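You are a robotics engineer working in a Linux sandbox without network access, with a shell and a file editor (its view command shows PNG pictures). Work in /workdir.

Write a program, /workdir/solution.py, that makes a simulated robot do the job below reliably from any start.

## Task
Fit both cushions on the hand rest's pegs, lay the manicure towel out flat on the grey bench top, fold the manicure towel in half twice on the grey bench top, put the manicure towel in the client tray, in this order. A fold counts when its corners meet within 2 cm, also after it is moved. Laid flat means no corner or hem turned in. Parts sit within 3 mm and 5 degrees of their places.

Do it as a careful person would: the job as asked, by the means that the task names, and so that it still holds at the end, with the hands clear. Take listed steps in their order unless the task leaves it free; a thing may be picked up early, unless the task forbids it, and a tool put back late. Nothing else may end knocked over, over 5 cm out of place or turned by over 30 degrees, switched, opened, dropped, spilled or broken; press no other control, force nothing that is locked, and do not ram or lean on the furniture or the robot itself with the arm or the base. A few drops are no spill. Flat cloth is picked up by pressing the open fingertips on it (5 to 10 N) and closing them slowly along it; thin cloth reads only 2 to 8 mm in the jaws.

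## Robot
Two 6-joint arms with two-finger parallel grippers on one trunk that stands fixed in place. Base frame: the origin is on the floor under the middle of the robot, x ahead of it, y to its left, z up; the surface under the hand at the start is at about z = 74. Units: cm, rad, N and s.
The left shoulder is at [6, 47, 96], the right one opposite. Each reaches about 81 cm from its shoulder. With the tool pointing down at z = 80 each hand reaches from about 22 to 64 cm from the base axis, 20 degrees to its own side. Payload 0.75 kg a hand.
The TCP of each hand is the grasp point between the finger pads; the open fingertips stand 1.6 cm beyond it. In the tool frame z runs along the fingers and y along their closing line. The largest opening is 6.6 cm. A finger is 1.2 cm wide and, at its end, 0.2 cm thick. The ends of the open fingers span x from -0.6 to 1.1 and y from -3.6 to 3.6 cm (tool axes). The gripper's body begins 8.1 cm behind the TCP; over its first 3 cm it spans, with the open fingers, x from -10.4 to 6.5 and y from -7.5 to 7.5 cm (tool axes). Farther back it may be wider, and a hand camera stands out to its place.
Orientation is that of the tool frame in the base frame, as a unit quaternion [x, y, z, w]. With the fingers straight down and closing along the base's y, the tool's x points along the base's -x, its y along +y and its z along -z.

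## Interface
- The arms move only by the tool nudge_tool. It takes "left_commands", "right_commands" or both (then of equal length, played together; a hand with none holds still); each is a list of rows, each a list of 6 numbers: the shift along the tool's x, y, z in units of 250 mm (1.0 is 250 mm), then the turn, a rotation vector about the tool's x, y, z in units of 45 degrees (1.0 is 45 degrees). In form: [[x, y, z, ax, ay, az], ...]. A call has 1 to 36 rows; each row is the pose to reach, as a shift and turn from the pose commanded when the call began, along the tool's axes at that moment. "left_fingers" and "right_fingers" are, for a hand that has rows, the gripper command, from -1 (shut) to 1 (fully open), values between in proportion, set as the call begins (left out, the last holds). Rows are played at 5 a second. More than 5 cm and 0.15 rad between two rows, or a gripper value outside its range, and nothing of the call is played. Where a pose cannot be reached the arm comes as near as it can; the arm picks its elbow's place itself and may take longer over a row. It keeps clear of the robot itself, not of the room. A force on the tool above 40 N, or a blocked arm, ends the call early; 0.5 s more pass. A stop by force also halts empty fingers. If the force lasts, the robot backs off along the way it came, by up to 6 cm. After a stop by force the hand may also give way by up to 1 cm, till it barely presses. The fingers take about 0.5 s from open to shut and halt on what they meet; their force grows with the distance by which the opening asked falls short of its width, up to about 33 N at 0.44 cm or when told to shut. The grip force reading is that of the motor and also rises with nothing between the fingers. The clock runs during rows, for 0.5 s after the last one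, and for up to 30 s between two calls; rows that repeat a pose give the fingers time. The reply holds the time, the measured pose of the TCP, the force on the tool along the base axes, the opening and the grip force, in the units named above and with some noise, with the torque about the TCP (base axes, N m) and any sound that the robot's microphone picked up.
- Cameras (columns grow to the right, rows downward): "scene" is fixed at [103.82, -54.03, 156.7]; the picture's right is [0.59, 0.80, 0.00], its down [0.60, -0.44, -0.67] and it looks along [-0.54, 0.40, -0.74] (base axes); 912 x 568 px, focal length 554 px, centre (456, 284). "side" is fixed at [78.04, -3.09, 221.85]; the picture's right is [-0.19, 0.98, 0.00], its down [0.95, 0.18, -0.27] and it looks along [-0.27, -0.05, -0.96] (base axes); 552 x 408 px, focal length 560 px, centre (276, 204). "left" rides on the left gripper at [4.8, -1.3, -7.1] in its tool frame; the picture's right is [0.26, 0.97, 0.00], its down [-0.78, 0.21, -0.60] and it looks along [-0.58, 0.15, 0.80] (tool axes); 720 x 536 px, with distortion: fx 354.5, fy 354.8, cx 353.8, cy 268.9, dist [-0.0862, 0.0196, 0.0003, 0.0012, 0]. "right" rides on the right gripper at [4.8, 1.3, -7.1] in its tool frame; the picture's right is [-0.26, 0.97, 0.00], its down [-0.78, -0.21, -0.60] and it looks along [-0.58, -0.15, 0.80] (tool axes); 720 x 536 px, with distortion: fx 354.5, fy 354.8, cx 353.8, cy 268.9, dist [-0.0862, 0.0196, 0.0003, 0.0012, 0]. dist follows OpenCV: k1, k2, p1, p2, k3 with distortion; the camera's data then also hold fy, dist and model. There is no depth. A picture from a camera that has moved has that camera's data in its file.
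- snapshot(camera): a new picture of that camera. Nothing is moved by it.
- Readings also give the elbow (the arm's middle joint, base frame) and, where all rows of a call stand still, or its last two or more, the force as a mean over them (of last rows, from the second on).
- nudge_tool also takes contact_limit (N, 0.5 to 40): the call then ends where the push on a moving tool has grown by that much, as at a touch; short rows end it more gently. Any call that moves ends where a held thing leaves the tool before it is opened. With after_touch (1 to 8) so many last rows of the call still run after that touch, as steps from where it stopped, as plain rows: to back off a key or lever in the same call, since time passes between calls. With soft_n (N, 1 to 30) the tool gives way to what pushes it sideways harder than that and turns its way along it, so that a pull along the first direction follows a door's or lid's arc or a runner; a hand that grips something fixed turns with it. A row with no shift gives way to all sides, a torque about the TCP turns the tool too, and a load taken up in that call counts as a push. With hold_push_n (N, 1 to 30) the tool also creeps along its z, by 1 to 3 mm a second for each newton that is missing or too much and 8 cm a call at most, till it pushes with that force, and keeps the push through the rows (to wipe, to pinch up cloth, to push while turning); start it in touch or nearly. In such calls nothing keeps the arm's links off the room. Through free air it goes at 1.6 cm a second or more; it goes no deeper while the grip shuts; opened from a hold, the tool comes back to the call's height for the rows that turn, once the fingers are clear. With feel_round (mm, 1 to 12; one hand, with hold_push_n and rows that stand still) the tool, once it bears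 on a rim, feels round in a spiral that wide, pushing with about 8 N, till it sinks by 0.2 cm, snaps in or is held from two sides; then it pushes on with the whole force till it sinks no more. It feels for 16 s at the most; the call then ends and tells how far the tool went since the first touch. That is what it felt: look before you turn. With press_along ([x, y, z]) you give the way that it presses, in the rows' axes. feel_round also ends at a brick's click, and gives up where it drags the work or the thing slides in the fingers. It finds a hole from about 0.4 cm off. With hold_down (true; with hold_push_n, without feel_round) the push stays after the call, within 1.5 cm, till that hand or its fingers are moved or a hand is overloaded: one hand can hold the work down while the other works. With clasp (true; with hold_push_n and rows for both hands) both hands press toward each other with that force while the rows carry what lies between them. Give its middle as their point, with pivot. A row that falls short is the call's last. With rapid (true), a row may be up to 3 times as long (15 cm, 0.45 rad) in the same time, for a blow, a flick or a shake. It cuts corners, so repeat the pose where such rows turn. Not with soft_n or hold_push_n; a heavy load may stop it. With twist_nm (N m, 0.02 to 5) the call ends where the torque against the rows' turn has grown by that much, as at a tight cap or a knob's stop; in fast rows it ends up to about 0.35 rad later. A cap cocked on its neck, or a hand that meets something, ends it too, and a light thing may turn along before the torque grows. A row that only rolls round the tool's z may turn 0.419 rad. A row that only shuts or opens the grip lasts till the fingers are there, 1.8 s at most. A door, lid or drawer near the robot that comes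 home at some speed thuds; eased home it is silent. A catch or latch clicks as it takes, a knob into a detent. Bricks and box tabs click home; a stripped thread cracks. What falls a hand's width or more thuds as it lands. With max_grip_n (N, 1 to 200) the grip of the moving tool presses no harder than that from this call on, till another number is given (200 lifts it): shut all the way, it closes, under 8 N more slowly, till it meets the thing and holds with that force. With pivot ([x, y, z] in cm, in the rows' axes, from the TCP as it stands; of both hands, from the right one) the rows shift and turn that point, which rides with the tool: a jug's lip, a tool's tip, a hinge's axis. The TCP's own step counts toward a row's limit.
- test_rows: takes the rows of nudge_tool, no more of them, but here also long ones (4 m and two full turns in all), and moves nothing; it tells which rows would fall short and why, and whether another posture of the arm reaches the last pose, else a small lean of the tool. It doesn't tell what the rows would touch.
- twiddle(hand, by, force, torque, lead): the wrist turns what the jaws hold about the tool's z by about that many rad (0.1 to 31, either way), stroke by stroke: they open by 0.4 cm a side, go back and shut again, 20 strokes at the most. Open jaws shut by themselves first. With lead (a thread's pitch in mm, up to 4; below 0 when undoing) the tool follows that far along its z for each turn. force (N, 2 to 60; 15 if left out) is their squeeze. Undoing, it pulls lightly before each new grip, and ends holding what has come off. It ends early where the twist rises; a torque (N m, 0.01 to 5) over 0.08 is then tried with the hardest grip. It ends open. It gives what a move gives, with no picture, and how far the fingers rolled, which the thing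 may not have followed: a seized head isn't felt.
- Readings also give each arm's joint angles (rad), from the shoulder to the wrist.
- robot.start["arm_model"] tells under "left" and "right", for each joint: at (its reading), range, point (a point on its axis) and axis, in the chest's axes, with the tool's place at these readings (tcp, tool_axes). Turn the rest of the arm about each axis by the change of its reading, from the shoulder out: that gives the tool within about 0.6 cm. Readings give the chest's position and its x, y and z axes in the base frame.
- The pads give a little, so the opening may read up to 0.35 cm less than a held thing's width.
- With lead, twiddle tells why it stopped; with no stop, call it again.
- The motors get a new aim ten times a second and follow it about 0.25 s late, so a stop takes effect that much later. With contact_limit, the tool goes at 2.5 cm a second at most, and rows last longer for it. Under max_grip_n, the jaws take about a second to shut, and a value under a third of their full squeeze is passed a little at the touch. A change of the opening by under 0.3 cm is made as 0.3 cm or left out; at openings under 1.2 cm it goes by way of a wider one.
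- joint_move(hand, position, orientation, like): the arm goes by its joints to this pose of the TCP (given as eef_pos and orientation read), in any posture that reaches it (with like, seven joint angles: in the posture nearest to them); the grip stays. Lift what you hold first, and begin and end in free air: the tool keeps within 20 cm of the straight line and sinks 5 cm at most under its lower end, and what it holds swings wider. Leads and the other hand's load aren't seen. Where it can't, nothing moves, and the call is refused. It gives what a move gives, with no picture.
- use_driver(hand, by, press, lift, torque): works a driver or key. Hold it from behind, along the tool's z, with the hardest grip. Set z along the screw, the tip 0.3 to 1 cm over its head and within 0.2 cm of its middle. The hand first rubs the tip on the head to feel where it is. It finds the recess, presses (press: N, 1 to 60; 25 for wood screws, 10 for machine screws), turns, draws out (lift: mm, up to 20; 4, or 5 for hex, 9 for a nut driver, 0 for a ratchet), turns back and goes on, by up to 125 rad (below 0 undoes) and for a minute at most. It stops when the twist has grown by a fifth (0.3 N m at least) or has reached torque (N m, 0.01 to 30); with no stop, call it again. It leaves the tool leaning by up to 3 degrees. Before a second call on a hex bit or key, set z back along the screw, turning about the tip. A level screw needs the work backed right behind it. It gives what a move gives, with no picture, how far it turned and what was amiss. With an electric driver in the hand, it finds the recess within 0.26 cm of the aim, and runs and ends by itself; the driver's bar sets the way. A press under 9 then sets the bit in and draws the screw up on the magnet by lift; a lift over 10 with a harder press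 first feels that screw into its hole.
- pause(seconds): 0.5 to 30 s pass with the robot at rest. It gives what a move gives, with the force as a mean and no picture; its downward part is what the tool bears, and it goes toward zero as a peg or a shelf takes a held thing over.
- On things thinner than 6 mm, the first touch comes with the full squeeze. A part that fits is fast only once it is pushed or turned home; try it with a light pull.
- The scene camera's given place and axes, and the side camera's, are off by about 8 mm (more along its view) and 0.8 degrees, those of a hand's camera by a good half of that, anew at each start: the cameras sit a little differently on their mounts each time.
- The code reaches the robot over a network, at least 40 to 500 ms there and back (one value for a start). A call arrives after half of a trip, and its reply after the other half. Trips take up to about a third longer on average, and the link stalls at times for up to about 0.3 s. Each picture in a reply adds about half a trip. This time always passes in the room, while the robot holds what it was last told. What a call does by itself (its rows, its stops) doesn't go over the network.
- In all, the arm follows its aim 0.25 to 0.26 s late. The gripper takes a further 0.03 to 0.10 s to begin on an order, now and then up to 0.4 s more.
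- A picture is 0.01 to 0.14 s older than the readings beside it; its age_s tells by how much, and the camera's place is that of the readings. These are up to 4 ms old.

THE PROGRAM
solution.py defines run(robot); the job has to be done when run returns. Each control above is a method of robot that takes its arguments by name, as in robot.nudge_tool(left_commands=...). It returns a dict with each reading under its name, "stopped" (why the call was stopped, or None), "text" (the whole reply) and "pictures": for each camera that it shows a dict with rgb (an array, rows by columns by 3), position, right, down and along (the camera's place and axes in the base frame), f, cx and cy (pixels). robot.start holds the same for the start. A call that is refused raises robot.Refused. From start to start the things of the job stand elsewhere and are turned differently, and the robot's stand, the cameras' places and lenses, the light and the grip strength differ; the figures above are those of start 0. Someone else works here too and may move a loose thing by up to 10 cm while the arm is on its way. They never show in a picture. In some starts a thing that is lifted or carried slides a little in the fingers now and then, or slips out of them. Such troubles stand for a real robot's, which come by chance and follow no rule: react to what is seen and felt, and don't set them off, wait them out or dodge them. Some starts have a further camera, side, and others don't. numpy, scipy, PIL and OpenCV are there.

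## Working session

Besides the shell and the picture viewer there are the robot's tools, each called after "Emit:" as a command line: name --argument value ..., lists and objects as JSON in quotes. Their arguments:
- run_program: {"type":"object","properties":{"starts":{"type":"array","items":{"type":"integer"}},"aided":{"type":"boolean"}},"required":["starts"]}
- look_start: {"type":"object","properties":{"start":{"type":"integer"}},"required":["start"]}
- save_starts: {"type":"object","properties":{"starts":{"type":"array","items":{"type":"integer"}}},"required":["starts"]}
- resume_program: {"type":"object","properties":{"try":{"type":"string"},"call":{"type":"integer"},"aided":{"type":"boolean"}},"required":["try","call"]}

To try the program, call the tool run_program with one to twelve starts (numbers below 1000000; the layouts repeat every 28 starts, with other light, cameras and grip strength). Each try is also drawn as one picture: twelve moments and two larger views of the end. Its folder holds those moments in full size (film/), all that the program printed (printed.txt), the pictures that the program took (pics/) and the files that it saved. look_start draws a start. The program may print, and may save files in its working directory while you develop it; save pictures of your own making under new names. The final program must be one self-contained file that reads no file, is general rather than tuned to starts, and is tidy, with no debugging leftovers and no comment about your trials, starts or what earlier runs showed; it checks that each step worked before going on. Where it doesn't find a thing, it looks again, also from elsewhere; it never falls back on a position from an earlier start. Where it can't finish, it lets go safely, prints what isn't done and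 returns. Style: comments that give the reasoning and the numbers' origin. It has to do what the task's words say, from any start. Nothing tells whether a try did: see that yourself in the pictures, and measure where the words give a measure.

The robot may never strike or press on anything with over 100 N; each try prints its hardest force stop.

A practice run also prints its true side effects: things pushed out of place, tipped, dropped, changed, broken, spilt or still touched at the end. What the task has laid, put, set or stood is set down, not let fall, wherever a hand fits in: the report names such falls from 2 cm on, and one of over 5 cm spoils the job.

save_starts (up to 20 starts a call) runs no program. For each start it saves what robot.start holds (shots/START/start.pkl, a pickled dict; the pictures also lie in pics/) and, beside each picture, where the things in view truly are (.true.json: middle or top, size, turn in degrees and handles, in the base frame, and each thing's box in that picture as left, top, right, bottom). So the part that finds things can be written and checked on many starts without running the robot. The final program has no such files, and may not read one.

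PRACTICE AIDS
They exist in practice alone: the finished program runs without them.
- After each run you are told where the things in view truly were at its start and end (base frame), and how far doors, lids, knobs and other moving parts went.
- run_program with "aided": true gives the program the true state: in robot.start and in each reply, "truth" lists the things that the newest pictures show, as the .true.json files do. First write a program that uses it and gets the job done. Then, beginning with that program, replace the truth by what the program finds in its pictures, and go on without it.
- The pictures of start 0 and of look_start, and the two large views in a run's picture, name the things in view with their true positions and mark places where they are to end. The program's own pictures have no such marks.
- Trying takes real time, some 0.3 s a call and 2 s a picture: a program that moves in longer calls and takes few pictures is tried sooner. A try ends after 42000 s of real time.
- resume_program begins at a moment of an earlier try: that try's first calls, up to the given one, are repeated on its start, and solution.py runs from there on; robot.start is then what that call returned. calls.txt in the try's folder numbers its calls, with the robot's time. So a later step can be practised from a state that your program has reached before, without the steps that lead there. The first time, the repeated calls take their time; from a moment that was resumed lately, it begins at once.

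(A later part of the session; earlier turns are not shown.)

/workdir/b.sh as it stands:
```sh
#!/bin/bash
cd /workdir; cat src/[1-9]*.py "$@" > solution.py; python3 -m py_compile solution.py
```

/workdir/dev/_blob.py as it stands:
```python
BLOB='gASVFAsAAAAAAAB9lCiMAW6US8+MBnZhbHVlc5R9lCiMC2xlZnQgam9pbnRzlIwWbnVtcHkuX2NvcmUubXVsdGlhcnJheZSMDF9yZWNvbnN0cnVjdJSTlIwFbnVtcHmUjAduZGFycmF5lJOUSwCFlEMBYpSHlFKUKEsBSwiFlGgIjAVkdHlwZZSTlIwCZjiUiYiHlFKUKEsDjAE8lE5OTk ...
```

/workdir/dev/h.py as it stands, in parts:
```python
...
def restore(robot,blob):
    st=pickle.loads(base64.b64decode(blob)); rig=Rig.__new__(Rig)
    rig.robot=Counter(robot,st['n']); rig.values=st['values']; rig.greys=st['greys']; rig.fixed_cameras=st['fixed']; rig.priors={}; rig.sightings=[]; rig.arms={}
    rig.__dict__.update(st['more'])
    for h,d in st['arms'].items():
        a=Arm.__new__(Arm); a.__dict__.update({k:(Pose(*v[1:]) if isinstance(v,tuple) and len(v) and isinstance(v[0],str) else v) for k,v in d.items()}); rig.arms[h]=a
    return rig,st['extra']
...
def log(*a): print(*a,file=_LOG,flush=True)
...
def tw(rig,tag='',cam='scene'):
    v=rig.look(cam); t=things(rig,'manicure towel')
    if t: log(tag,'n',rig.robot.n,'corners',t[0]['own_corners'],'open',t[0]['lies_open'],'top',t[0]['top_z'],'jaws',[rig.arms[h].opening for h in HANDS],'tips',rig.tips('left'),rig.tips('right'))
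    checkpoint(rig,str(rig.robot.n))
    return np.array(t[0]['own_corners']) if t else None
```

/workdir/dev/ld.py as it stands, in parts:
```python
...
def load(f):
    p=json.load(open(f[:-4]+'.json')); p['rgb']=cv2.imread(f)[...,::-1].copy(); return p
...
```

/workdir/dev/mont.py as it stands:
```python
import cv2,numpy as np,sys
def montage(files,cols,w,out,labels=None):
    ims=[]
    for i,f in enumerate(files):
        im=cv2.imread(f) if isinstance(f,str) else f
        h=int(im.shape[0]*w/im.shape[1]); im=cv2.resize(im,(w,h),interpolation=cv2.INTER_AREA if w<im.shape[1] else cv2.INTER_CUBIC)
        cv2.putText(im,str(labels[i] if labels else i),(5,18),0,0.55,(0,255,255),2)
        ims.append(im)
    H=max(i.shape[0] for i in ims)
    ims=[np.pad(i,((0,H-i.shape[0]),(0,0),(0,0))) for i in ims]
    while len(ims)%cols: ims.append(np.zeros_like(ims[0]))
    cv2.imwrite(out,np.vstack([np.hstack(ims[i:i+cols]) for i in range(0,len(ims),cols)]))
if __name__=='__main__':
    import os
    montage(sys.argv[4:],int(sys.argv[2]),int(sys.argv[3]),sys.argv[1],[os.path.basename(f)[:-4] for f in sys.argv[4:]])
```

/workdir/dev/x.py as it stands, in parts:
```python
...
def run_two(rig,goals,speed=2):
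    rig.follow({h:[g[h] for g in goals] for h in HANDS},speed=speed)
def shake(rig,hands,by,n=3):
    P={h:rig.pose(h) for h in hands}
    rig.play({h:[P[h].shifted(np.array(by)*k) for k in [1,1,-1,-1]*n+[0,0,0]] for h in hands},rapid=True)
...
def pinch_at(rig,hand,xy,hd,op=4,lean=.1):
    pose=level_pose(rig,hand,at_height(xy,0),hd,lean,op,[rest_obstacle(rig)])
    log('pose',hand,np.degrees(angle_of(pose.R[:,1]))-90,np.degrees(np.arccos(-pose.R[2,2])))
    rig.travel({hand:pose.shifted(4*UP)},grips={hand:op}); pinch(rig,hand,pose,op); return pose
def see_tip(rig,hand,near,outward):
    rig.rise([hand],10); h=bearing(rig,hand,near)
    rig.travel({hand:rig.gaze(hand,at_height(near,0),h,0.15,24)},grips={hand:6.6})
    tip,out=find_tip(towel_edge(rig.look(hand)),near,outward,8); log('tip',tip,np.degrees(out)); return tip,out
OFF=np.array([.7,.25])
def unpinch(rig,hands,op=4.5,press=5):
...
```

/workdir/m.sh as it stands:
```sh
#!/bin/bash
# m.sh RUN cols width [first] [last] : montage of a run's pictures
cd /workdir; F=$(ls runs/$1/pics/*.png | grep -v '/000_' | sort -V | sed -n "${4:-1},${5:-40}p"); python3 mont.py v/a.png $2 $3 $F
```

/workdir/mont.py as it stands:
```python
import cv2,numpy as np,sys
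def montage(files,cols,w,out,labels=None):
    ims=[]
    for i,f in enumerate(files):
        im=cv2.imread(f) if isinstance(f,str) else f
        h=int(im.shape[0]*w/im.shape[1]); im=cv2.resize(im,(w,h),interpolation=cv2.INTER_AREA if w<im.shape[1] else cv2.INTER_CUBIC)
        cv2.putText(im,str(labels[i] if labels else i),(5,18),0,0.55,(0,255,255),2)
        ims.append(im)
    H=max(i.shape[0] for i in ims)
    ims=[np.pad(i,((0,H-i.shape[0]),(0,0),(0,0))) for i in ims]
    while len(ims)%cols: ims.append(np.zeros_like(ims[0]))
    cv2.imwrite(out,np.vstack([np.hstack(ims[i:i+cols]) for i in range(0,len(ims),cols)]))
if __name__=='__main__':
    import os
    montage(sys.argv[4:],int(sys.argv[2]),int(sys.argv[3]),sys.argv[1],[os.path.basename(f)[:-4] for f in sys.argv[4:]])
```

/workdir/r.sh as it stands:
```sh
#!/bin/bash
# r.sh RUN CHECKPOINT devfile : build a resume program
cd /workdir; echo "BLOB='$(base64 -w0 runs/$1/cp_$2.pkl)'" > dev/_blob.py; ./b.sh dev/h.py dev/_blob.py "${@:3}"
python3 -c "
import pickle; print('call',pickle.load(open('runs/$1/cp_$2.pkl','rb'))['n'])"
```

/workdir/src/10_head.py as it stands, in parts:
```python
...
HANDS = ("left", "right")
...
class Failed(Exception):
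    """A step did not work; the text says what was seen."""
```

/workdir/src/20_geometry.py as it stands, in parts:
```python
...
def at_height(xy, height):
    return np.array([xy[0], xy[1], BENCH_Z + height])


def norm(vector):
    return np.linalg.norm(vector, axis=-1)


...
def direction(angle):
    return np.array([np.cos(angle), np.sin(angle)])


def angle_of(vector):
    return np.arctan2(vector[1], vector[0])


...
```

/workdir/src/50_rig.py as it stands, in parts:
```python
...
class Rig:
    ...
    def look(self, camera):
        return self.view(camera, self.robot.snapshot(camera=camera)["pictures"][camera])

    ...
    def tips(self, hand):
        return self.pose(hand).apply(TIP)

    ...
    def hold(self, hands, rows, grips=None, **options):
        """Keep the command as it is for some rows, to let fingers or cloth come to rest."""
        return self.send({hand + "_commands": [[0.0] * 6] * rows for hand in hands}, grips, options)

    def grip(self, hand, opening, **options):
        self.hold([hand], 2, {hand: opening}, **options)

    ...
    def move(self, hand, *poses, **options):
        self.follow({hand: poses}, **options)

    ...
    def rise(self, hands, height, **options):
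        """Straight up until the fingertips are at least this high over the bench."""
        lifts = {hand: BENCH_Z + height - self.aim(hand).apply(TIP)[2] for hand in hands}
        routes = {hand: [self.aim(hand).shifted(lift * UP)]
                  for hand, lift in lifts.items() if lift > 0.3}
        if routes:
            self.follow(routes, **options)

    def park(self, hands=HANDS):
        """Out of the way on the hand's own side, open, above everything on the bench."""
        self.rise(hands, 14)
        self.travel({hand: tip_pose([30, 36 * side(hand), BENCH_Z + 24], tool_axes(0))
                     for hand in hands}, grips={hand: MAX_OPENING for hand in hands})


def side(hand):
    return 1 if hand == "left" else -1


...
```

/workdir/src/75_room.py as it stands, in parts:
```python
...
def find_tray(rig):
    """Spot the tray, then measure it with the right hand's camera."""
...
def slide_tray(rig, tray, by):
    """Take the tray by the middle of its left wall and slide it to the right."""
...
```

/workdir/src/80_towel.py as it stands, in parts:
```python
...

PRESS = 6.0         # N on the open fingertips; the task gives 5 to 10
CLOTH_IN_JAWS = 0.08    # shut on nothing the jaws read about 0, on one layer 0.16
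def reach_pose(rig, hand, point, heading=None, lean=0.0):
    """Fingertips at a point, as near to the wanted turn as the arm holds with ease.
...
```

```bash
cd /workdir; cat runs/020_start5/log.txt; cat runs/020_start5/printed.txt | head; ./m.sh 020_start5 4 480
```

```text
 unpinch right [ 33.5  -23.06  75.06] 4.38 [-4.8  2.7 11.5]
right free n 213 corners [[33.9, 16.9, 76.4], [54.1, -11.7, 74.1], [32.0, -26.2, 74.9], [54.0, 5.8, 74.2]] open 0.59 top 76.4 jaws [0.15, 4.49] tips [33.56 17.73 75.56] [ 33.17 -23.95  87.87]
tip [ 54.33 -11.95] -13.263871835380145
pose right -12.864358661568033 25.000000000000004
  pressed [0.19 0.06 0.62] [-8.6 -8.1 10.3]
  shut [0.34 0.12 0.61] [-8.7 -6.6 10.7] 0.0
  up [-0.18 -0.18  1.84] 0.0
adjacent n 223 corners [[33.8, 16.9, 76.2], [55.0, -10.9, 74.1], [32.9, -26.1, 74.3], [53.9, 5.8, 74.2]] open 0.6 top 76.4 jaws [0.15, 0.0] tips [33.46 17.78 75.38] [ 52.59 -11.76  75.84]
span 35.19408652473219
sheet n 226 corners [[45.2, 10.8, 110.9], [54.4, 7.8, 74.1], [32.8, -6.9, 74.3], [51.5, 10.5, 84.4]] open 0.23 top 110.9 jaws [0.15, 0.0] tips [ 45.    11.77 109.86] [ 45.04 -22.78 110.5 ]
shaken n 228 corners [[45.3, 10.9, 111.0], [51.5, 15.0, 74.1], [34.4, -5.2, 74.4], [51.2, 9.0, 84.5]] open 0.18 top 111.0 jaws [0.15, 0.0] tips [ 45.22  11.82 109.9 ] [ 44.76 -22.79 110.95]
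laid n 233 corners [[34.2, 10.9, 75.5], [50.6, 14.9, 74.1], [34.3, -4.3, 74.1], [56.8, 15.4, 74.6]] open 0.24 top 79.5 jaws [0.15, 0.0] tips [33.9  11.66 74.57] [ 33.7  -22.84  74.37]
 unpinch left [33.62 11.51 74.42] 4.44 [-0.1 -0.9  9.8]
 unpinch right [ 33.92 -23.12  74.33] 4.36 [ 1.7 -5.3 11.4]
free n 252 corners [[33.6, 11.7, 74.6], [50.6, 14.9, 74.1], [34.3, -4.4, 74.1], [56.4, 15.4, 74.1]] open 0.24 top 79.2 jaws [6.56, 6.56] tips [29.94 36.05 97.7 ] [ 30.19 -35.66  98.15]
```

View /workdir/v/a.png

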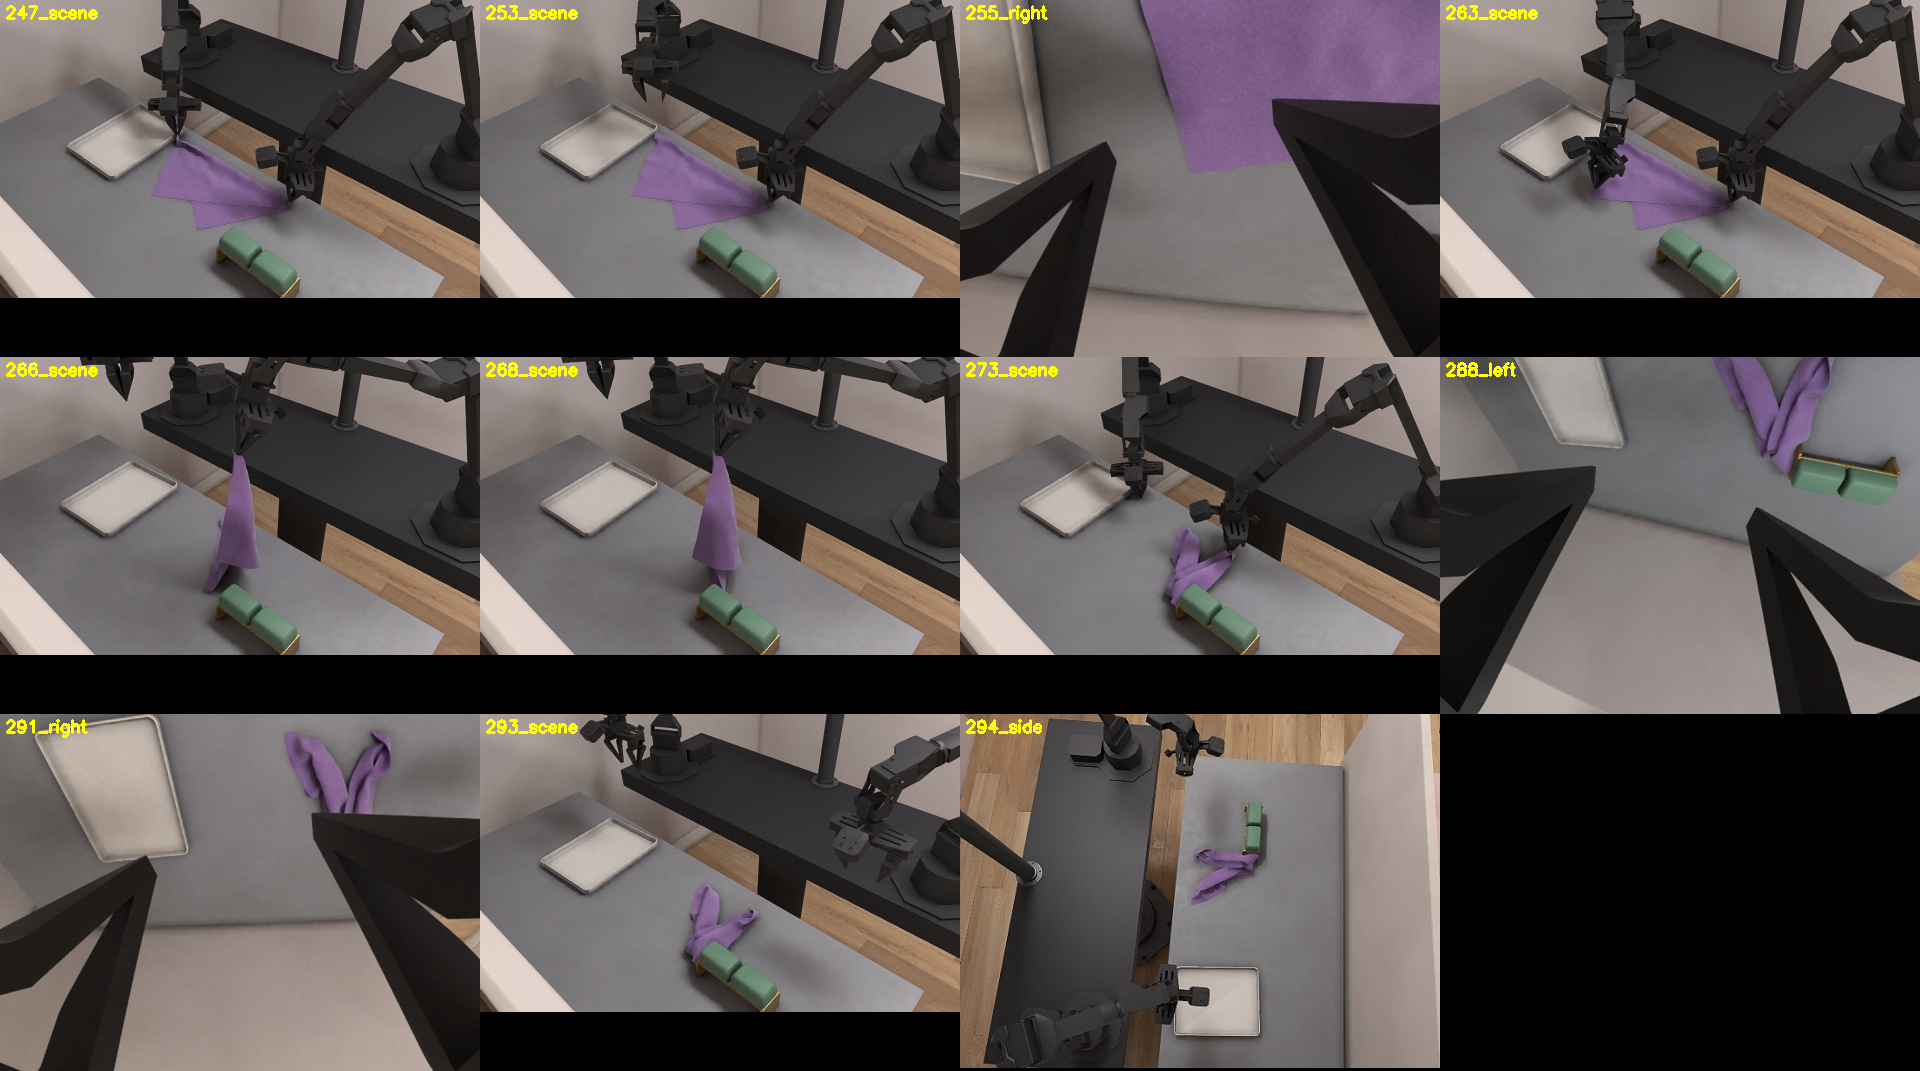

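```bash
cd /workdir && cat >> dev/x.py <<'EOF'
def pinch_tip(rig,hand,near,outward,tries=((2.4,3.2),(3.0,4.0),(3.8,5.0)),hd=None):
    for depth,op in tries:
        near,outward=see_tip(rig,hand,near,outward)
        pose=pinch_at(rig,hand,near-depth*direction(outward),outward if hd is None else hd,op)
        if rig.arms[hand].opening>CLOTH_IN_JAWS: return pose
    raise Failed('missed')
EOF
cat > dev/t5.py <<'EOF'
@guarded
def run(robot):
    rig,_=restore(robot,BLOB); x0=29.7; yc=-5.5
    rig.grip('right',3); rig.rise(['right'],14)
    tray=find_tray(rig); slide_tray(rig,tray,3.5); c=tw(rig,'right free')
    pinch_tip(rig,'right',c[1,:2]+OFF,0); tw(rig,'adjacent')
    d=norm(rig.tips('left')-rig.tips('right')); log('span',d); d=34.2
    B=lambda x,hh: {h:reach_pose(rig,h,at_height((x,yc+side(h)*d/2),hh),-side(h)*np.pi/4,.1) for h in HANDS}
    rig.rise(HANDS,15,speed=2); run_two(rig,[B(45,36)]); tw(rig,'sheet'); shake(rig,HANDS,[3,0,0],2); tw(rig,'shaken')
    n=x0+4
    run_two(rig,[B(n+30,30)]); rig.hold(HANDS,3); run_two(rig,[B(n+29,27),B(n+20,23),B(n+1,1.5)],3.2); run_two(rig,[B(n,.5)],1); tw(rig,'laid')
    unpinch(rig,HANDS); rig.rise(HANDS,10,speed=1.5); rig.park(); tw(rig,'free'); rig.look('side')
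EOF
./r.sh 017_start5 207 dev/x.py dev/t5.py
```

```text
call 207
```

Emit:
resume_program --try "017_start5" --call 207 --aided true

```text
start 5: the program ran to its end; ended at 395 s after 56 calls; force stops 0; side effects: none; picture: runs/021_start5/film.png
truly, at the start (base frame, cm): cushion middle [39.5, 39.2, 75.8], turned 127.0 degrees; cushion middle [43.4, 11.7, 75.8], turned -27.0 degrees; manicure towel middle [51.1, -9.8, 76.1], its own corners [[51.1, 1.2, 74.1], [40.4, -8.0, 74.5], [57.4, -20.4, 74.1], [57.5, -4.6, 75.6]], 27% lying open; grey bench top top [58.0, -10.0, 74.0], turned -90.0 degrees; tray top [44.2, -34.8, 74.4], turned -88.0 degrees; hand rest middle [54.0, 24.5, 77.1], turned -90.0 degrees; client tray middle [44.2, -34.8, 75.1], turned -88.0 degrees
truly, at the end (base frame, cm): cushion middle [54.2, 28.9, 80.8], turned -90.0 degrees; cushion middle [54.2, 20.0, 80.8], turned -90.0 degrees; manicure towel middle [43.8, -6.3, 74.2], its own corners [[30.4, 12.1, 76.1], [30.8, -24.4, 76.3], [57.4, -26.1, 74.7], [57.3, 13.3, 74.2]], 97% lying open; grey bench top top [58.0, -10.0, 74.0], turned -90.0 degrees; tray top [45.2, -38.5, 74.4], turned -84.0 degrees; client tray middle [45.2, -38.5, 75.1], turned -84.0 degrees; hand rest middle [54.2, 24.5, 77.1], turned -90.0 degrees
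```

```bash
cd /workdir; R=$(ls runs | tail -1); cat runs/$R/log.txt; ./m.sh $R 4 480
```

```text
tray [ 44.6  -35.64   1.64] 94 [0.02 0.07]
right free n 221 corners [[33.8, 16.9, 76.2], [54.1, -11.7, 74.1], [32.4, -26.4, 74.2], [54.0, 5.8, 74.2]] open 0.6 top 76.2 jaws [0.15, 4.51] tips [33.47 17.76 75.41] [ 43.69 -28.6   87.77]
tip [ 54.29 -12.  ] -14.431427726129323
pose right -12.242382326276044 20.00000000000001
  pressed [ 0.06 -0.02  0.6 ] [-5.6 -4.3 10.8]
  shut [0.16 0.03 0.61] [-11.  -10.2  10.3] 0.0
  up [-0.41 -0.48  1.73] 0.0
tip [ 54.93 -10.92] -11.374667075731702
pose right -11.437137412583851 25.000000000000004
  pressed [0.42 0.26 0.64] [-11.8 -11.3  11.4]
  shut [0.67 0.4  0.61] [-10.1  -7.5   9.9] 0.22
  up [-0.04 -0.25  1.63] 0.22
adjacent n 240 corners [[33.8, 16.9, 76.1], [54.5, -10.2, 76.3], [35.4, -26.9, 74.1], [53.9, 5.7, 74.2]] open 0.58 top 76.3 jaws [0.15, 0.22] tips [33.43 17.8  75.28] [ 51.95 -10.58  75.63]
span 33.89356513993581
sheet n 243 corners [[45.3, 10.5, 110.9], [46.5, -19.9, 110.5], [48.0, -26.8, 87.0], [45.1, 11.2, 83.5]] open 0.11 top 111.3 jaws [0.15, 0.22] tips [ 45.04  11.52 109.98] [ 45.06 -22.65 110.79]
shaken n 245 corners [[45.4, 10.4, 110.8], [46.4, -20.0, 110.5], [54.3, -26.2, 89.0], [47.9, 11.1, 83.5]] open 0.22 top 111.3 jaws [0.15, 0.22] tips [ 45.21  11.38 109.83] [ 44.94 -22.77 110.81]
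laid n 250 corners [[34.4, 10.6, 75.3], [35.9, -19.7, 74.7], [57.8, -26.1, 74.7], [58.2, 13.2, 74.2]] open 0.91 top 75.8 jaws [0.15, 0.22] tips [33.9  11.53 74.69] [ 34.32 -22.45  74.77]
 unpinch left [34.03 11.69 74.33] 4.42 [ 5.1 -4.8 10.6]
 unpinch right [ 33.94 -22.52  74.49] 4.49 [ 0.9 -1.9 12.6]
free n 262 corners [[30.4, 12.1, 76.1], [30.8, -24.4, 76.3], [57.4, -26.1, 74.7], [57.3, 13.3, 74.2]] open 0.97 top 76.3 jaws [6.58, 6.6] tips [30.11 35.91 98.3 ] [ 30.02 -36.11  98.1 ]
```

View /workdir/v/a.png

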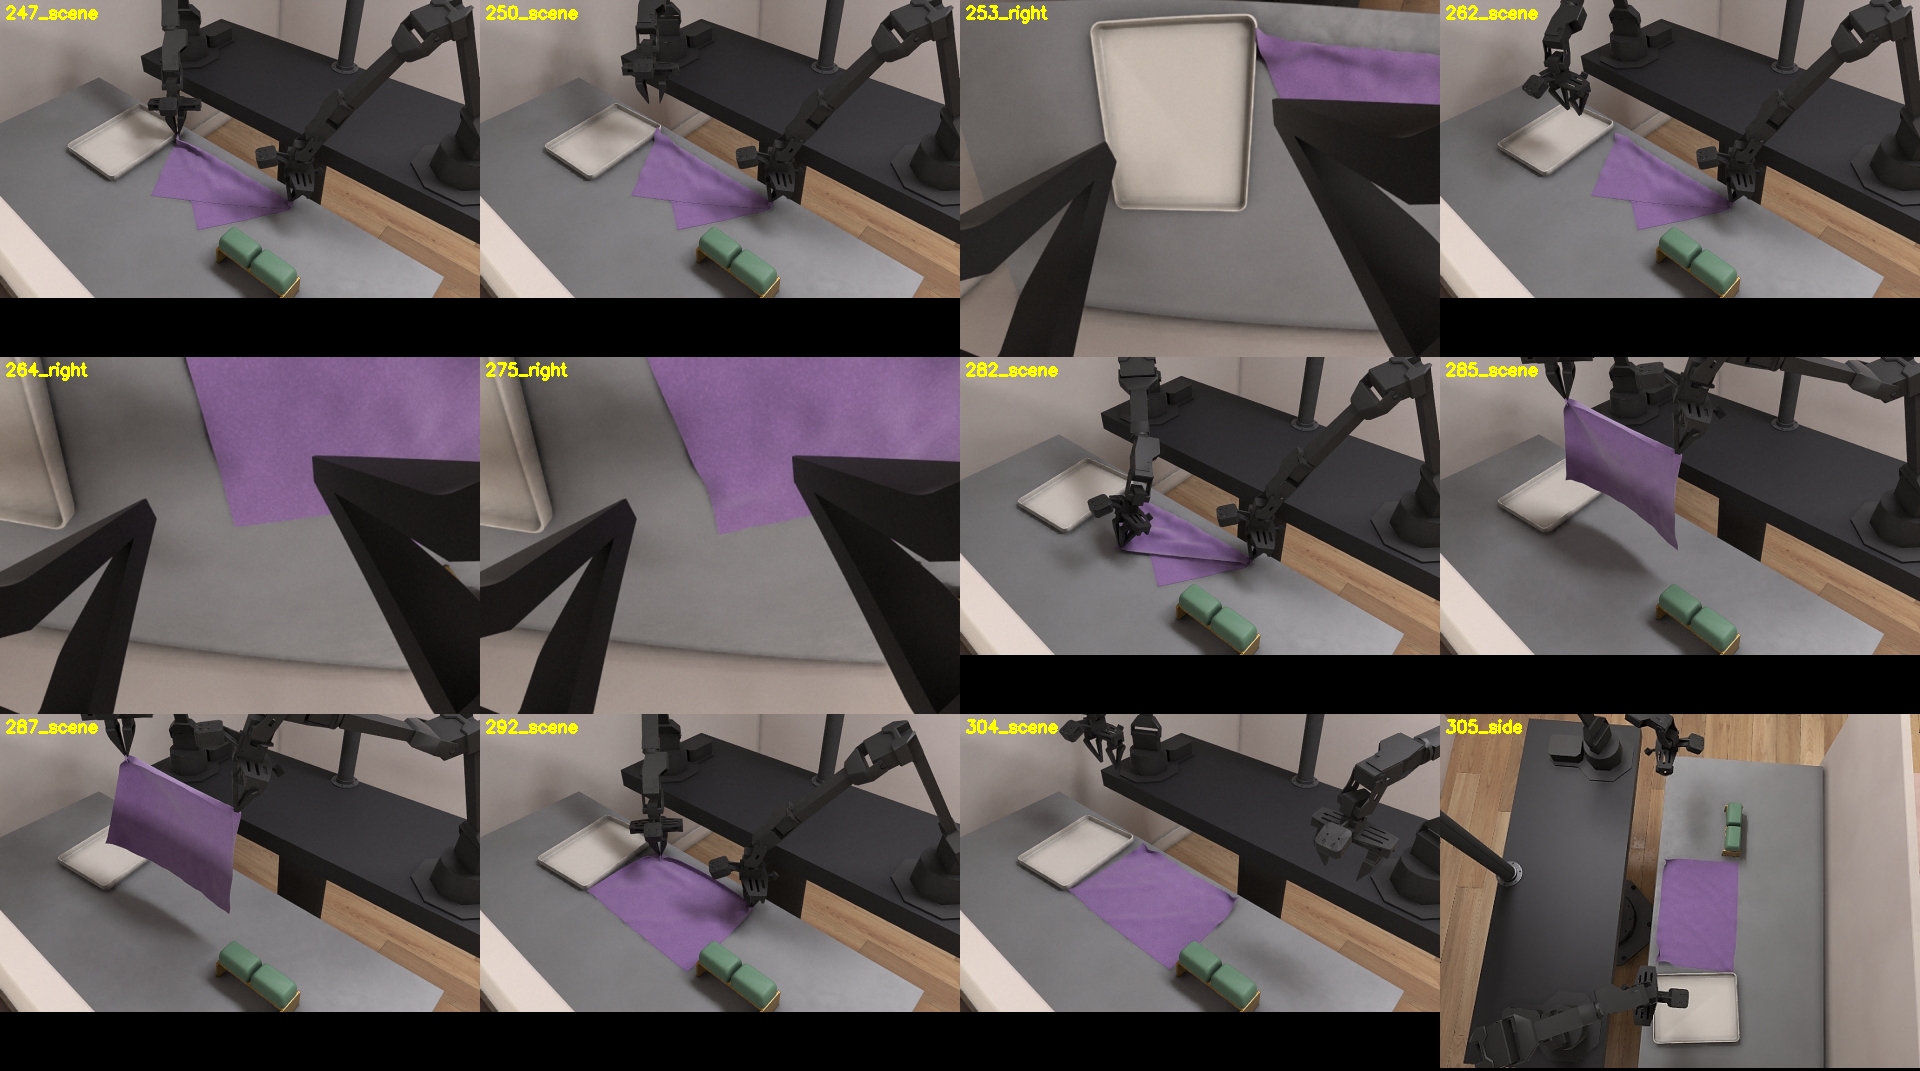

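```bash
cd /workdir; python3 -c "
import cv2,numpy as np
a=cv2.imread('runs/021_start5/pics/304_scene.png')[220:520,170:520]
b=cv2.imread('runs/021_start5/pics/305_side.png')[150:330,210:350]
c=cv2.imread('runs/021_start5/pics/292_scene.png')[220:520,170:520]
a=cv2.resize(a,None,fx=2.2,fy=2.2,interpolation=cv2.INTER_CUBIC);c=cv2.resize(c,None,fx=2.2,fy=2.2,interpolation=cv2.INTER_CUBIC);b=cv2.resize(b,(513,660),interpolation=cv2.INTER_CUBIC)
cv2.imwrite('v/a.png',np.hstack([c,a,b]))"; python3 - <<'EOF'
import json,glob
for s in (0,5,7):
    for f in glob.glob(f'/workdir/shots/{s}/pics/000_scene.true.json'):
        for t in json.load(open(f))['things']:
            if 'towel' in t['name']: print(s,t)
EOF
```

```text
0 {'name': 'manicure towel', 'centre': [46.2, -9.8, 76.1], 'corners': [[36.1, -8.7, 74.1], [50.0, -21.0, 75.4], [55.9, -17.2, 75.4], [46.3, 0.5, 75.4]], 'top_z': 82.4, 'own_corners': [[46.4, -2.0, 74.1], [36.1, -8.7, 74.1], [50.8, -13.9, 74.4], [48.3, -3.2, 77.5]], 'lies_open': 0.23, 'box': [419, 248, 499, 345]}
5 {'name': 'manicure towel', 'centre': [51.1, -9.8, 76.1], 'corners': [[40.4, -8.0, 74.5], [54.4, -24.0, 77.5], [59.3, -11.9, 74.7], [50.0, 2.5, 74.1]], 'top_z': 80.8, 'own_corners': [[51.1, 1.2, 74.1], [40.4, -8.0, 74.5], [57.4, -20.4, 74.1], [57.5, -4.6, 75.6]], 'lies_open': 0.27, 'box': [225, 315, 383, 407]}
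7 {'name': 'manicure towel', 'centre': [37.4, -17.9, 76.1], 'corners': [[26.7, -15.4, 75.0], [43.2, -32.0, 74.5], [46.7, -25.1, 74.8], [38.7, -7.3, 75.5]], 'top_z': 81.3, 'own_corners': [[38.6, -9.6, 74.1], [26.7, -15.4, 75.0], [45.4, -26.3, 74.1], [40.7, -11.5, 76.3]], 'lies_open': 0.26, 'box': [272, 260, 418, 345]}
```

View /workdir/v/a.png

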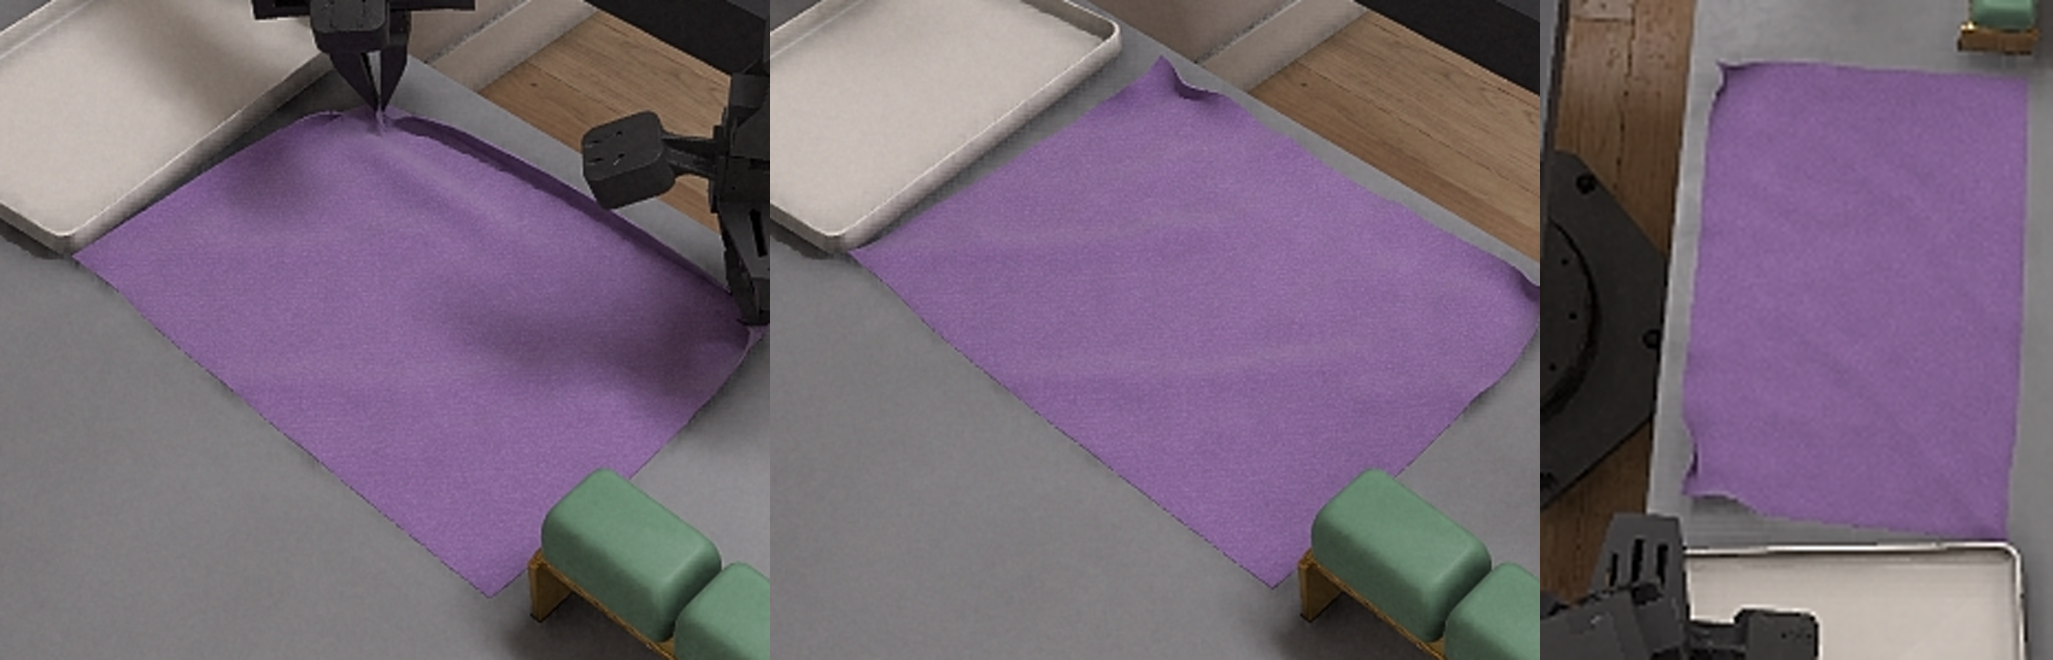

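```bash
cd /workdir && sed -i 's/^PRESS = 6.0 /PRESS = 8.0 /' src/80_towel.py && cat > dev/t6.py <<'EOF'
@guarded
def run(robot):
    rig,_=restore(robot,BLOB); x0=29.7; yc=-6.2; n=x0+4
    mx=43.5+.7; d=36.6
    R={}
    for h in HANDS:
        R[h]=pinch_at(rig,h,np.array([mx,yc+side(h)*d/2]),-side(h)*np.pi/2,5.0).R
    tw(rig,'mid pinched')
    B=lambda x,hh: {h:reach_pose(rig,h,at_height((x,yc+side(h)*d/2),hh),-side(h)*np.pi/2,.15) for h in HANDS}
    run_two(rig,[B(mx,18)],1.5); rig.hold(HANDS,4); tw(rig,'hang')
    run_two(rig,[B(n+22,17)],1.5); rig.hold(HANDS,4)
    run_two(rig,[B(n+21,14.5),B(n+11,11),B(n+1,1.5)],2.5); run_two(rig,[B(n,.5)],1); tw(rig,'laid')
    rig.hold(HANDS,4,{h:3 for h in HANDS}); rig.rise(HANDS,10,speed=1.5); rig.park(); c=tw(rig,'fold 1'); rig.look('side')
    mid=np.array([c[:,0].mean()-6.8,c[:,1].mean()])+OFF
    P=pinch_at(rig,'right',mid,0,6.6); tw(rig,'centre pinched')
    rig.move('right',reach_pose(rig,'right',at_height(mid,24),0,.1),speed=1.5); rig.hold(['right'],4); tw(rig,'hang 2'); rig.look('right')
    Q=lambda y,hh: reach_pose(rig,'right',at_height((mid[0]+3,y),hh),0,.1)
    rig.move('right',Q(8,23),speed=1.5); rig.hold(['right'],4)
    rig.move('right',Q(7,20.5),Q(-4,17),Q(-20,1.5),speed=2.5); rig.move('right',Q(-21,.8),speed=1); tw(rig,'laid 2')
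    rig.grip('right',3); rig.rise(['right'],10,speed=1.5); rig.park(); tw(rig,'fold 2'); rig.look('side')
EOF
./r.sh 021_start5 262 dev/x.py dev/t6.py
```

```text
call 262
```

Emit:
resume_program --try "021_start5" --call 262 --aided true

```text
start 5: the program ran to its end; ended at 488 s after 49 calls; force stops 0; side effects: none; picture: runs/022_start5/film.png
truly, at the start (base frame, cm): cushion middle [39.5, 39.2, 75.8], turned 127.0 degrees; cushion middle [43.4, 11.7, 75.8], turned -27.0 degrees; manicure towel middle [51.1, -9.8, 76.1], its own corners [[51.1, 1.2, 74.1], [40.4, -8.0, 74.5], [57.4, -20.4, 74.1], [57.5, -4.6, 75.6]], 27% lying open; grey bench top top [58.0, -10.0, 74.0], turned -90.0 degrees; tray top [44.2, -34.8, 74.4], turned -88.0 degrees; hand rest middle [54.0, 24.5, 77.1], turned -90.0 degrees; client tray middle [44.2, -34.8, 75.1], turned -88.0 degrees
truly, at the end (base frame, cm): cushion middle [54.2, 28.9, 80.8], turned -90.0 degrees; cushion middle [54.2, 20.0, 80.8], turned -90.0 degrees; manicure towel middle [42.6, -12.5, 74.6], its own corners [[46.3, -1.7, 74.6], [46.9, -3.2, 75.7], [52.2, -5.3, 74.2], [46.4, -3.0, 74.7]], 30% lying open; grey bench top top [58.0, -10.0, 74.0], turned -90.0 degrees; tray top [45.2, -38.5, 74.4], turned -84.0 degrees; client tray middle [45.2, -38.5, 75.1], turned -84.0 degrees; hand rest middle [54.2, 24.5, 77.1], turned -90.0 degrees
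```

```bash
cd /workdir; R=$(ls runs | tail -1); cat runs/$R/log.txt; ./m.sh $R 4 480
```

```text
pose left -87.41521495470606 0.0
  pressed [ 0.21 -0.29  0.33] [-8.2  8.  13.6]
  shut [ 0.27 -0.49  0.3 ] [-5.6  3.7 12.3] 0.31
  up [-0.06 -0.06  1.88] 0.29
pose right -269.5016921726786 4.999999999999992
  pressed [0.33 0.15 0.45] [-5.1 -2.6 12.6]
  shut [0.34 0.2  0.46] [-3.4 -1.7 14. ] 0.35
  up [ 0.1  -0.01  2.48] 0.31
mid pinched n 275 corners [[32.6, 13.1, 75.8], [33.6, -25.4, 76.2], [56.0, -26.3, 74.6], [55.4, 13.4, 74.2]] open 0.87 top 78.0 jaws [0.29, 0.31] tips [44.4  11.76 76.56] [ 44.3  -24.51  76.48]
hang n 278 corners [[42.0, 12.9, 79.6], [41.9, -25.3, 80.6], [45.7, -25.9, 79.8], [43.8, 13.3, 79.4]] open 0.11 top 93.4 jaws [0.29, 0.31] tips [44.06 12.39 91.6 ] [ 44.   -24.5   92.06]
laid n 283 corners [[45.0, 13.8, 74.2], [44.0, -23.7, 74.1], [46.1, -25.9, 74.7], [45.4, 13.7, 74.2]] open 0.48 top 76.2 jaws [0.29, 0.29] tips [33.84 12.16 74.56] [ 33.92 -24.43  74.58]
fold 1 n 288 corners [[45.9, 13.2, 74.1], [44.9, -23.1, 74.1], [47.2, -25.2, 74.8], [46.3, 13.1, 74.2]] open 0.51 top 75.4 jaws [6.6, 6.6] tips [30.08 35.89 98.35] [ 30.04 -35.89  98.1 ]
pose right 0.8622531257910566 4.999999999999992
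  pressed [0.19 0.36 0.49] [ 5.7 10.2 13.5]
  shut [0.46 0.21 0.5 ] [ 2.4  0.8 13.1] 0.79
  up [ 0.09 -0.23  2.04] 0.33
centre pinched n 296 corners [[45.2, 11.9, 74.2], [44.5, -20.9, 74.1], [46.6, -22.9, 74.8], [45.7, 10.9, 74.2]] open 0.43 top 78.6 jaws [6.6, 0.33] tips [30.   36.   98.37] [40.06 -5.48 76.04]
hang 2 n 299 corners [[43.1, -4.2, 79.7], [42.9, -4.7, 81.1], [47.9, -6.5, 81.0], [41.6, -3.6, 81.4]] open 0.08 top 100.3 jaws [6.6, 0.33] tips [29.98 36.02 98.4 ] [39.83 -5.26 98.36]
laid 2 n 305 corners [[46.4, -1.7, 74.6], [46.9, -3.3, 75.7], [52.2, -5.4, 74.2], [46.5, -3.1, 74.7]] open 0.28 top 78.1 jaws [6.6, 0.44] tips [29.96 36.05 98.46] [ 43.17 -20.61  75.08]
fold 2 n 310 corners [[46.3, -1.7, 74.6], [46.9, -3.2, 75.7], [52.2, -5.3, 74.2], [46.4, -3.0, 74.7]] open 0.3 top 77.5 jaws [6.6, 6.6] tips [30.1  35.88 97.67] [ 30.16 -35.72  98.36]
```

View /workdir/v/a.png

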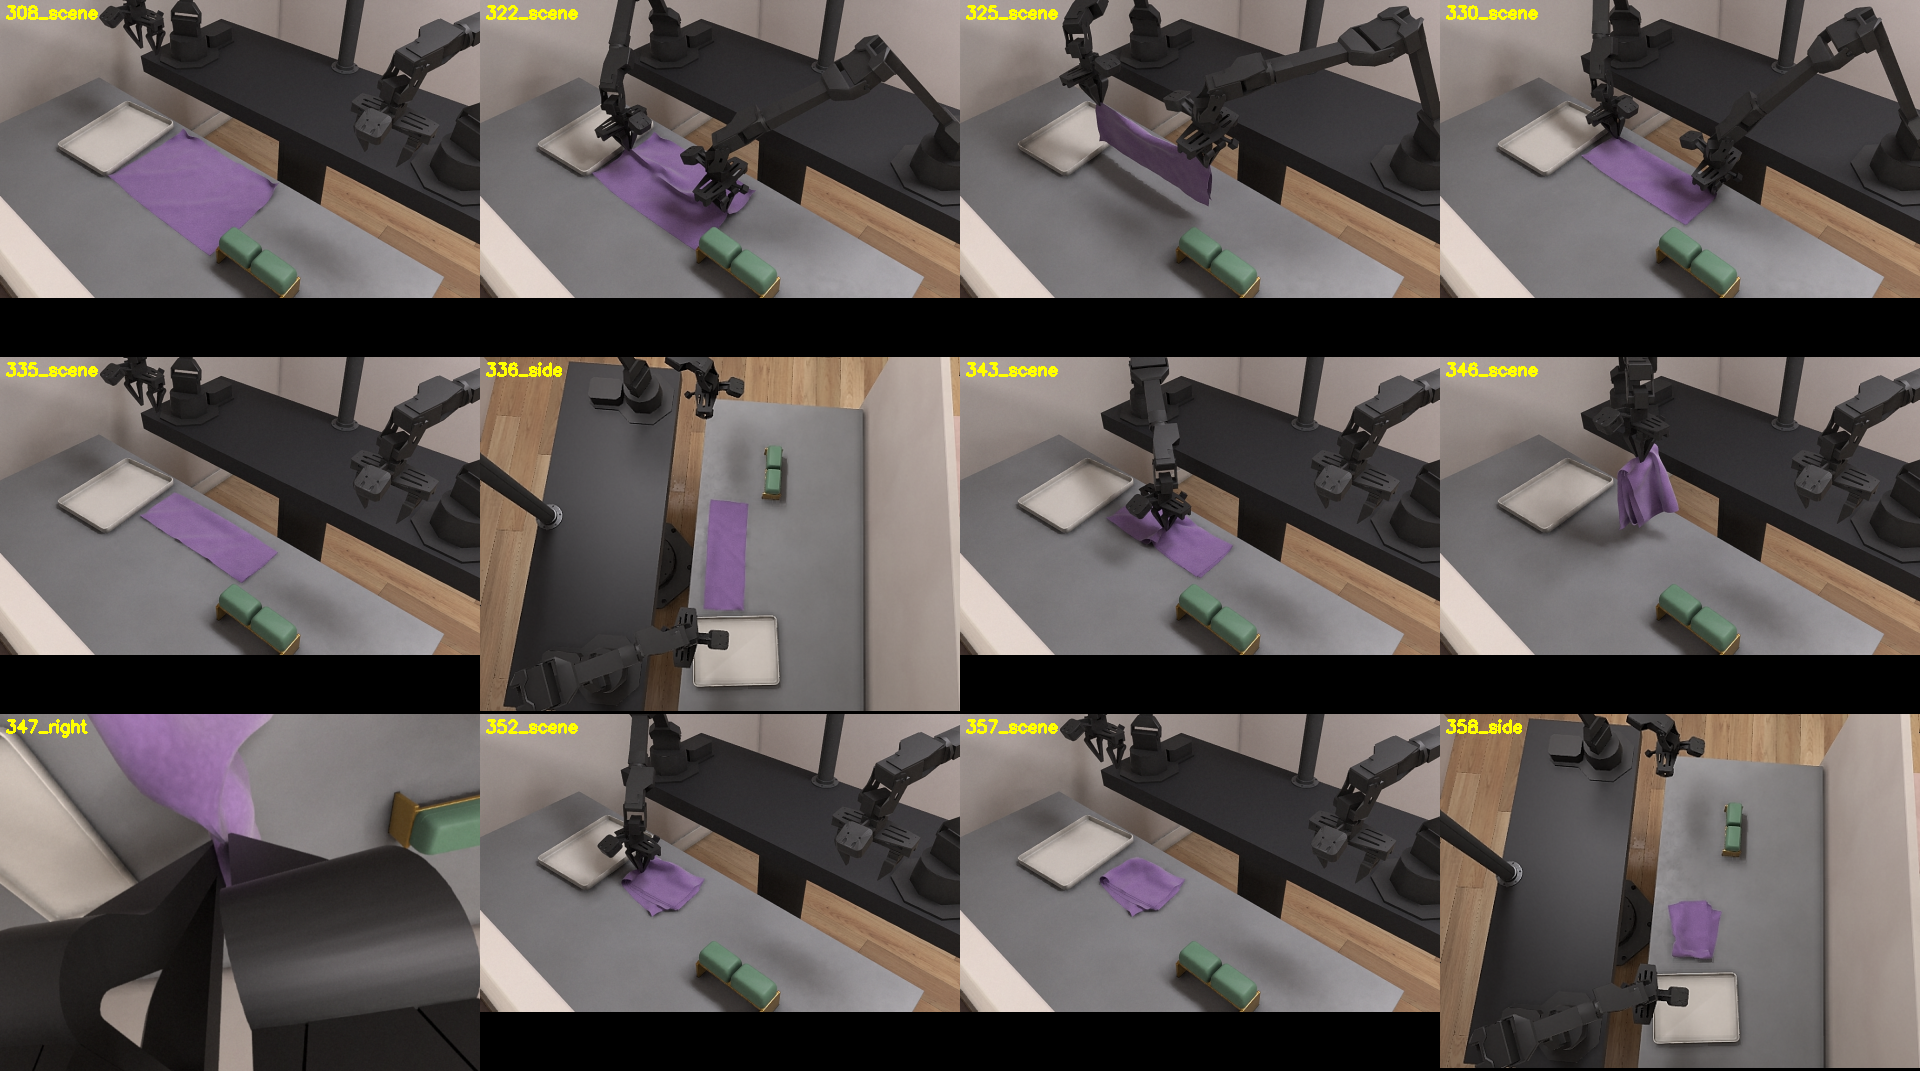

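```bash
cd /workdir && cat >> dev/x.py <<'EOF'
def fold_x(rig,near,far,L,n,yc,op=4.0,tag=''):
    P={}
    for h,pt,hd,ln in (('right',far,0,.1),('left',near,0,.45)):
        P[h]=pinch_at(rig,h,pt,hd,op,ln)
    tw(rig,tag+'pinched')
    T={h:rig.tips(h)[:2] for h in HANDS}; d=norm(far-near); c=(far+near)/2; psi0=angle_of(far-near)
    H={h:angle_of(P[h].R[:,1])-np.pi/2-psi0 for h in HANDS}
    def B(c,hh,psi):
        return {h:reach_pose(rig,h,at_height(np.array(c)-side(h)*d/2*direction(psi),hh),H[h]+psi,.45 if h=='left' else 0) for h in HANDS}
    run_two(rig,[B(c,5,psi0),B(c,L+4,psi0)],1.5); rig.hold(HANDS,3); tw(rig,tag+'hang')
    e=np.array([n+L+10,yc])
    run_two(rig,[B(c+(e-c)*s,L+4,psi0+(-np.pi/2-psi0)*s) for s in np.linspace(0,1,7)[1:]],2); rig.hold(HANDS,5); tw(rig,tag+'turned')
    Q=lambda x,hh: B((x,yc),hh,-np.pi/2)
    run_two(rig,[Q(n+L+10,L+1.5),Q(n+L-4,L-3),Q(n+1,1.5)],2.5); run_two(rig,[Q(n,.6)],1); tw(rig,tag+'laid')
    rig.hold(HANDS,4,{h:3 for h in HANDS}); rig.rise(HANDS,10,speed=1.5); rig.park(); c=tw(rig,tag+'folded'); rig.look('side')
    return c
EOF
cat > dev/t6.py <<'EOF'
@guarded
def run(robot):
    rig,_=restore(robot,BLOB); x0=29.7; yc=-6.2; n=x0+4
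    c=fold_x(rig,np.array([30.2+1.8,-6.3])+OFF,np.array([57.5-1.8,-6.4])+OFF,18.4,n,yc,tag='1 ')
    fx=c[:,0].mean(); my=c[:,1].mean()
    c=fold_x(rig,np.array([fx-19.6+2,my])+OFF,np.array([fx-2,my])+OFF,12.2,n,yc,op=5,tag='2 ')
EOF
./r.sh 021_start5 262 dev/x.py dev/t6.py
```

```text
call 262
```

Emit:
resume_program --try "021_start5" --call 262 --aided true

```text
start 5: the program ran to its end; ended at 470 s after 35 calls; force stops 0; side effects: tw towel is still touched; picture: runs/023_start5/film.png
truly, at the start (base frame, cm): cushion middle [39.5, 39.2, 75.8], turned 127.0 degrees; cushion middle [43.4, 11.7, 75.8], turned -27.0 degrees; manicure towel middle [51.1, -9.8, 76.1], its own corners [[51.1, 1.2, 74.1], [40.4, -8.0, 74.5], [57.4, -20.4, 74.1], [57.5, -4.6, 75.6]], 27% lying open; grey bench top top [58.0, -10.0, 74.0], turned -90.0 degrees; tray top [44.2, -34.8, 74.4], turned -88.0 degrees; hand rest middle [54.0, 24.5, 77.1], turned -90.0 degrees; client tray middle [44.2, -34.8, 75.1], turned -88.0 degrees
truly, at the end (base frame, cm): cushion middle [54.2, 28.9, 80.8], turned -90.0 degrees; cushion middle [54.2, 20.0, 80.8], turned -90.0 degrees; manicure towel middle [47.8, -15.4, 75.2], its own corners [[62.7, -13.2, 76.6], [42.3, -17.7, 74.7], [49.7, -18.3, 74.7], [50.7, -19.8, 74.1]], 30% lying open; grey bench top top [58.0, -10.0, 74.0], turned -90.0 degrees; tray top [45.2, -38.5, 74.4], turned -84.0 degrees; client tray middle [45.2, -38.5, 75.1], turned -84.0 degrees; hand rest middle [54.2, 24.5, 77.1], turned -90.0 degrees
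EXC Failed('the towel is out of reach')
```

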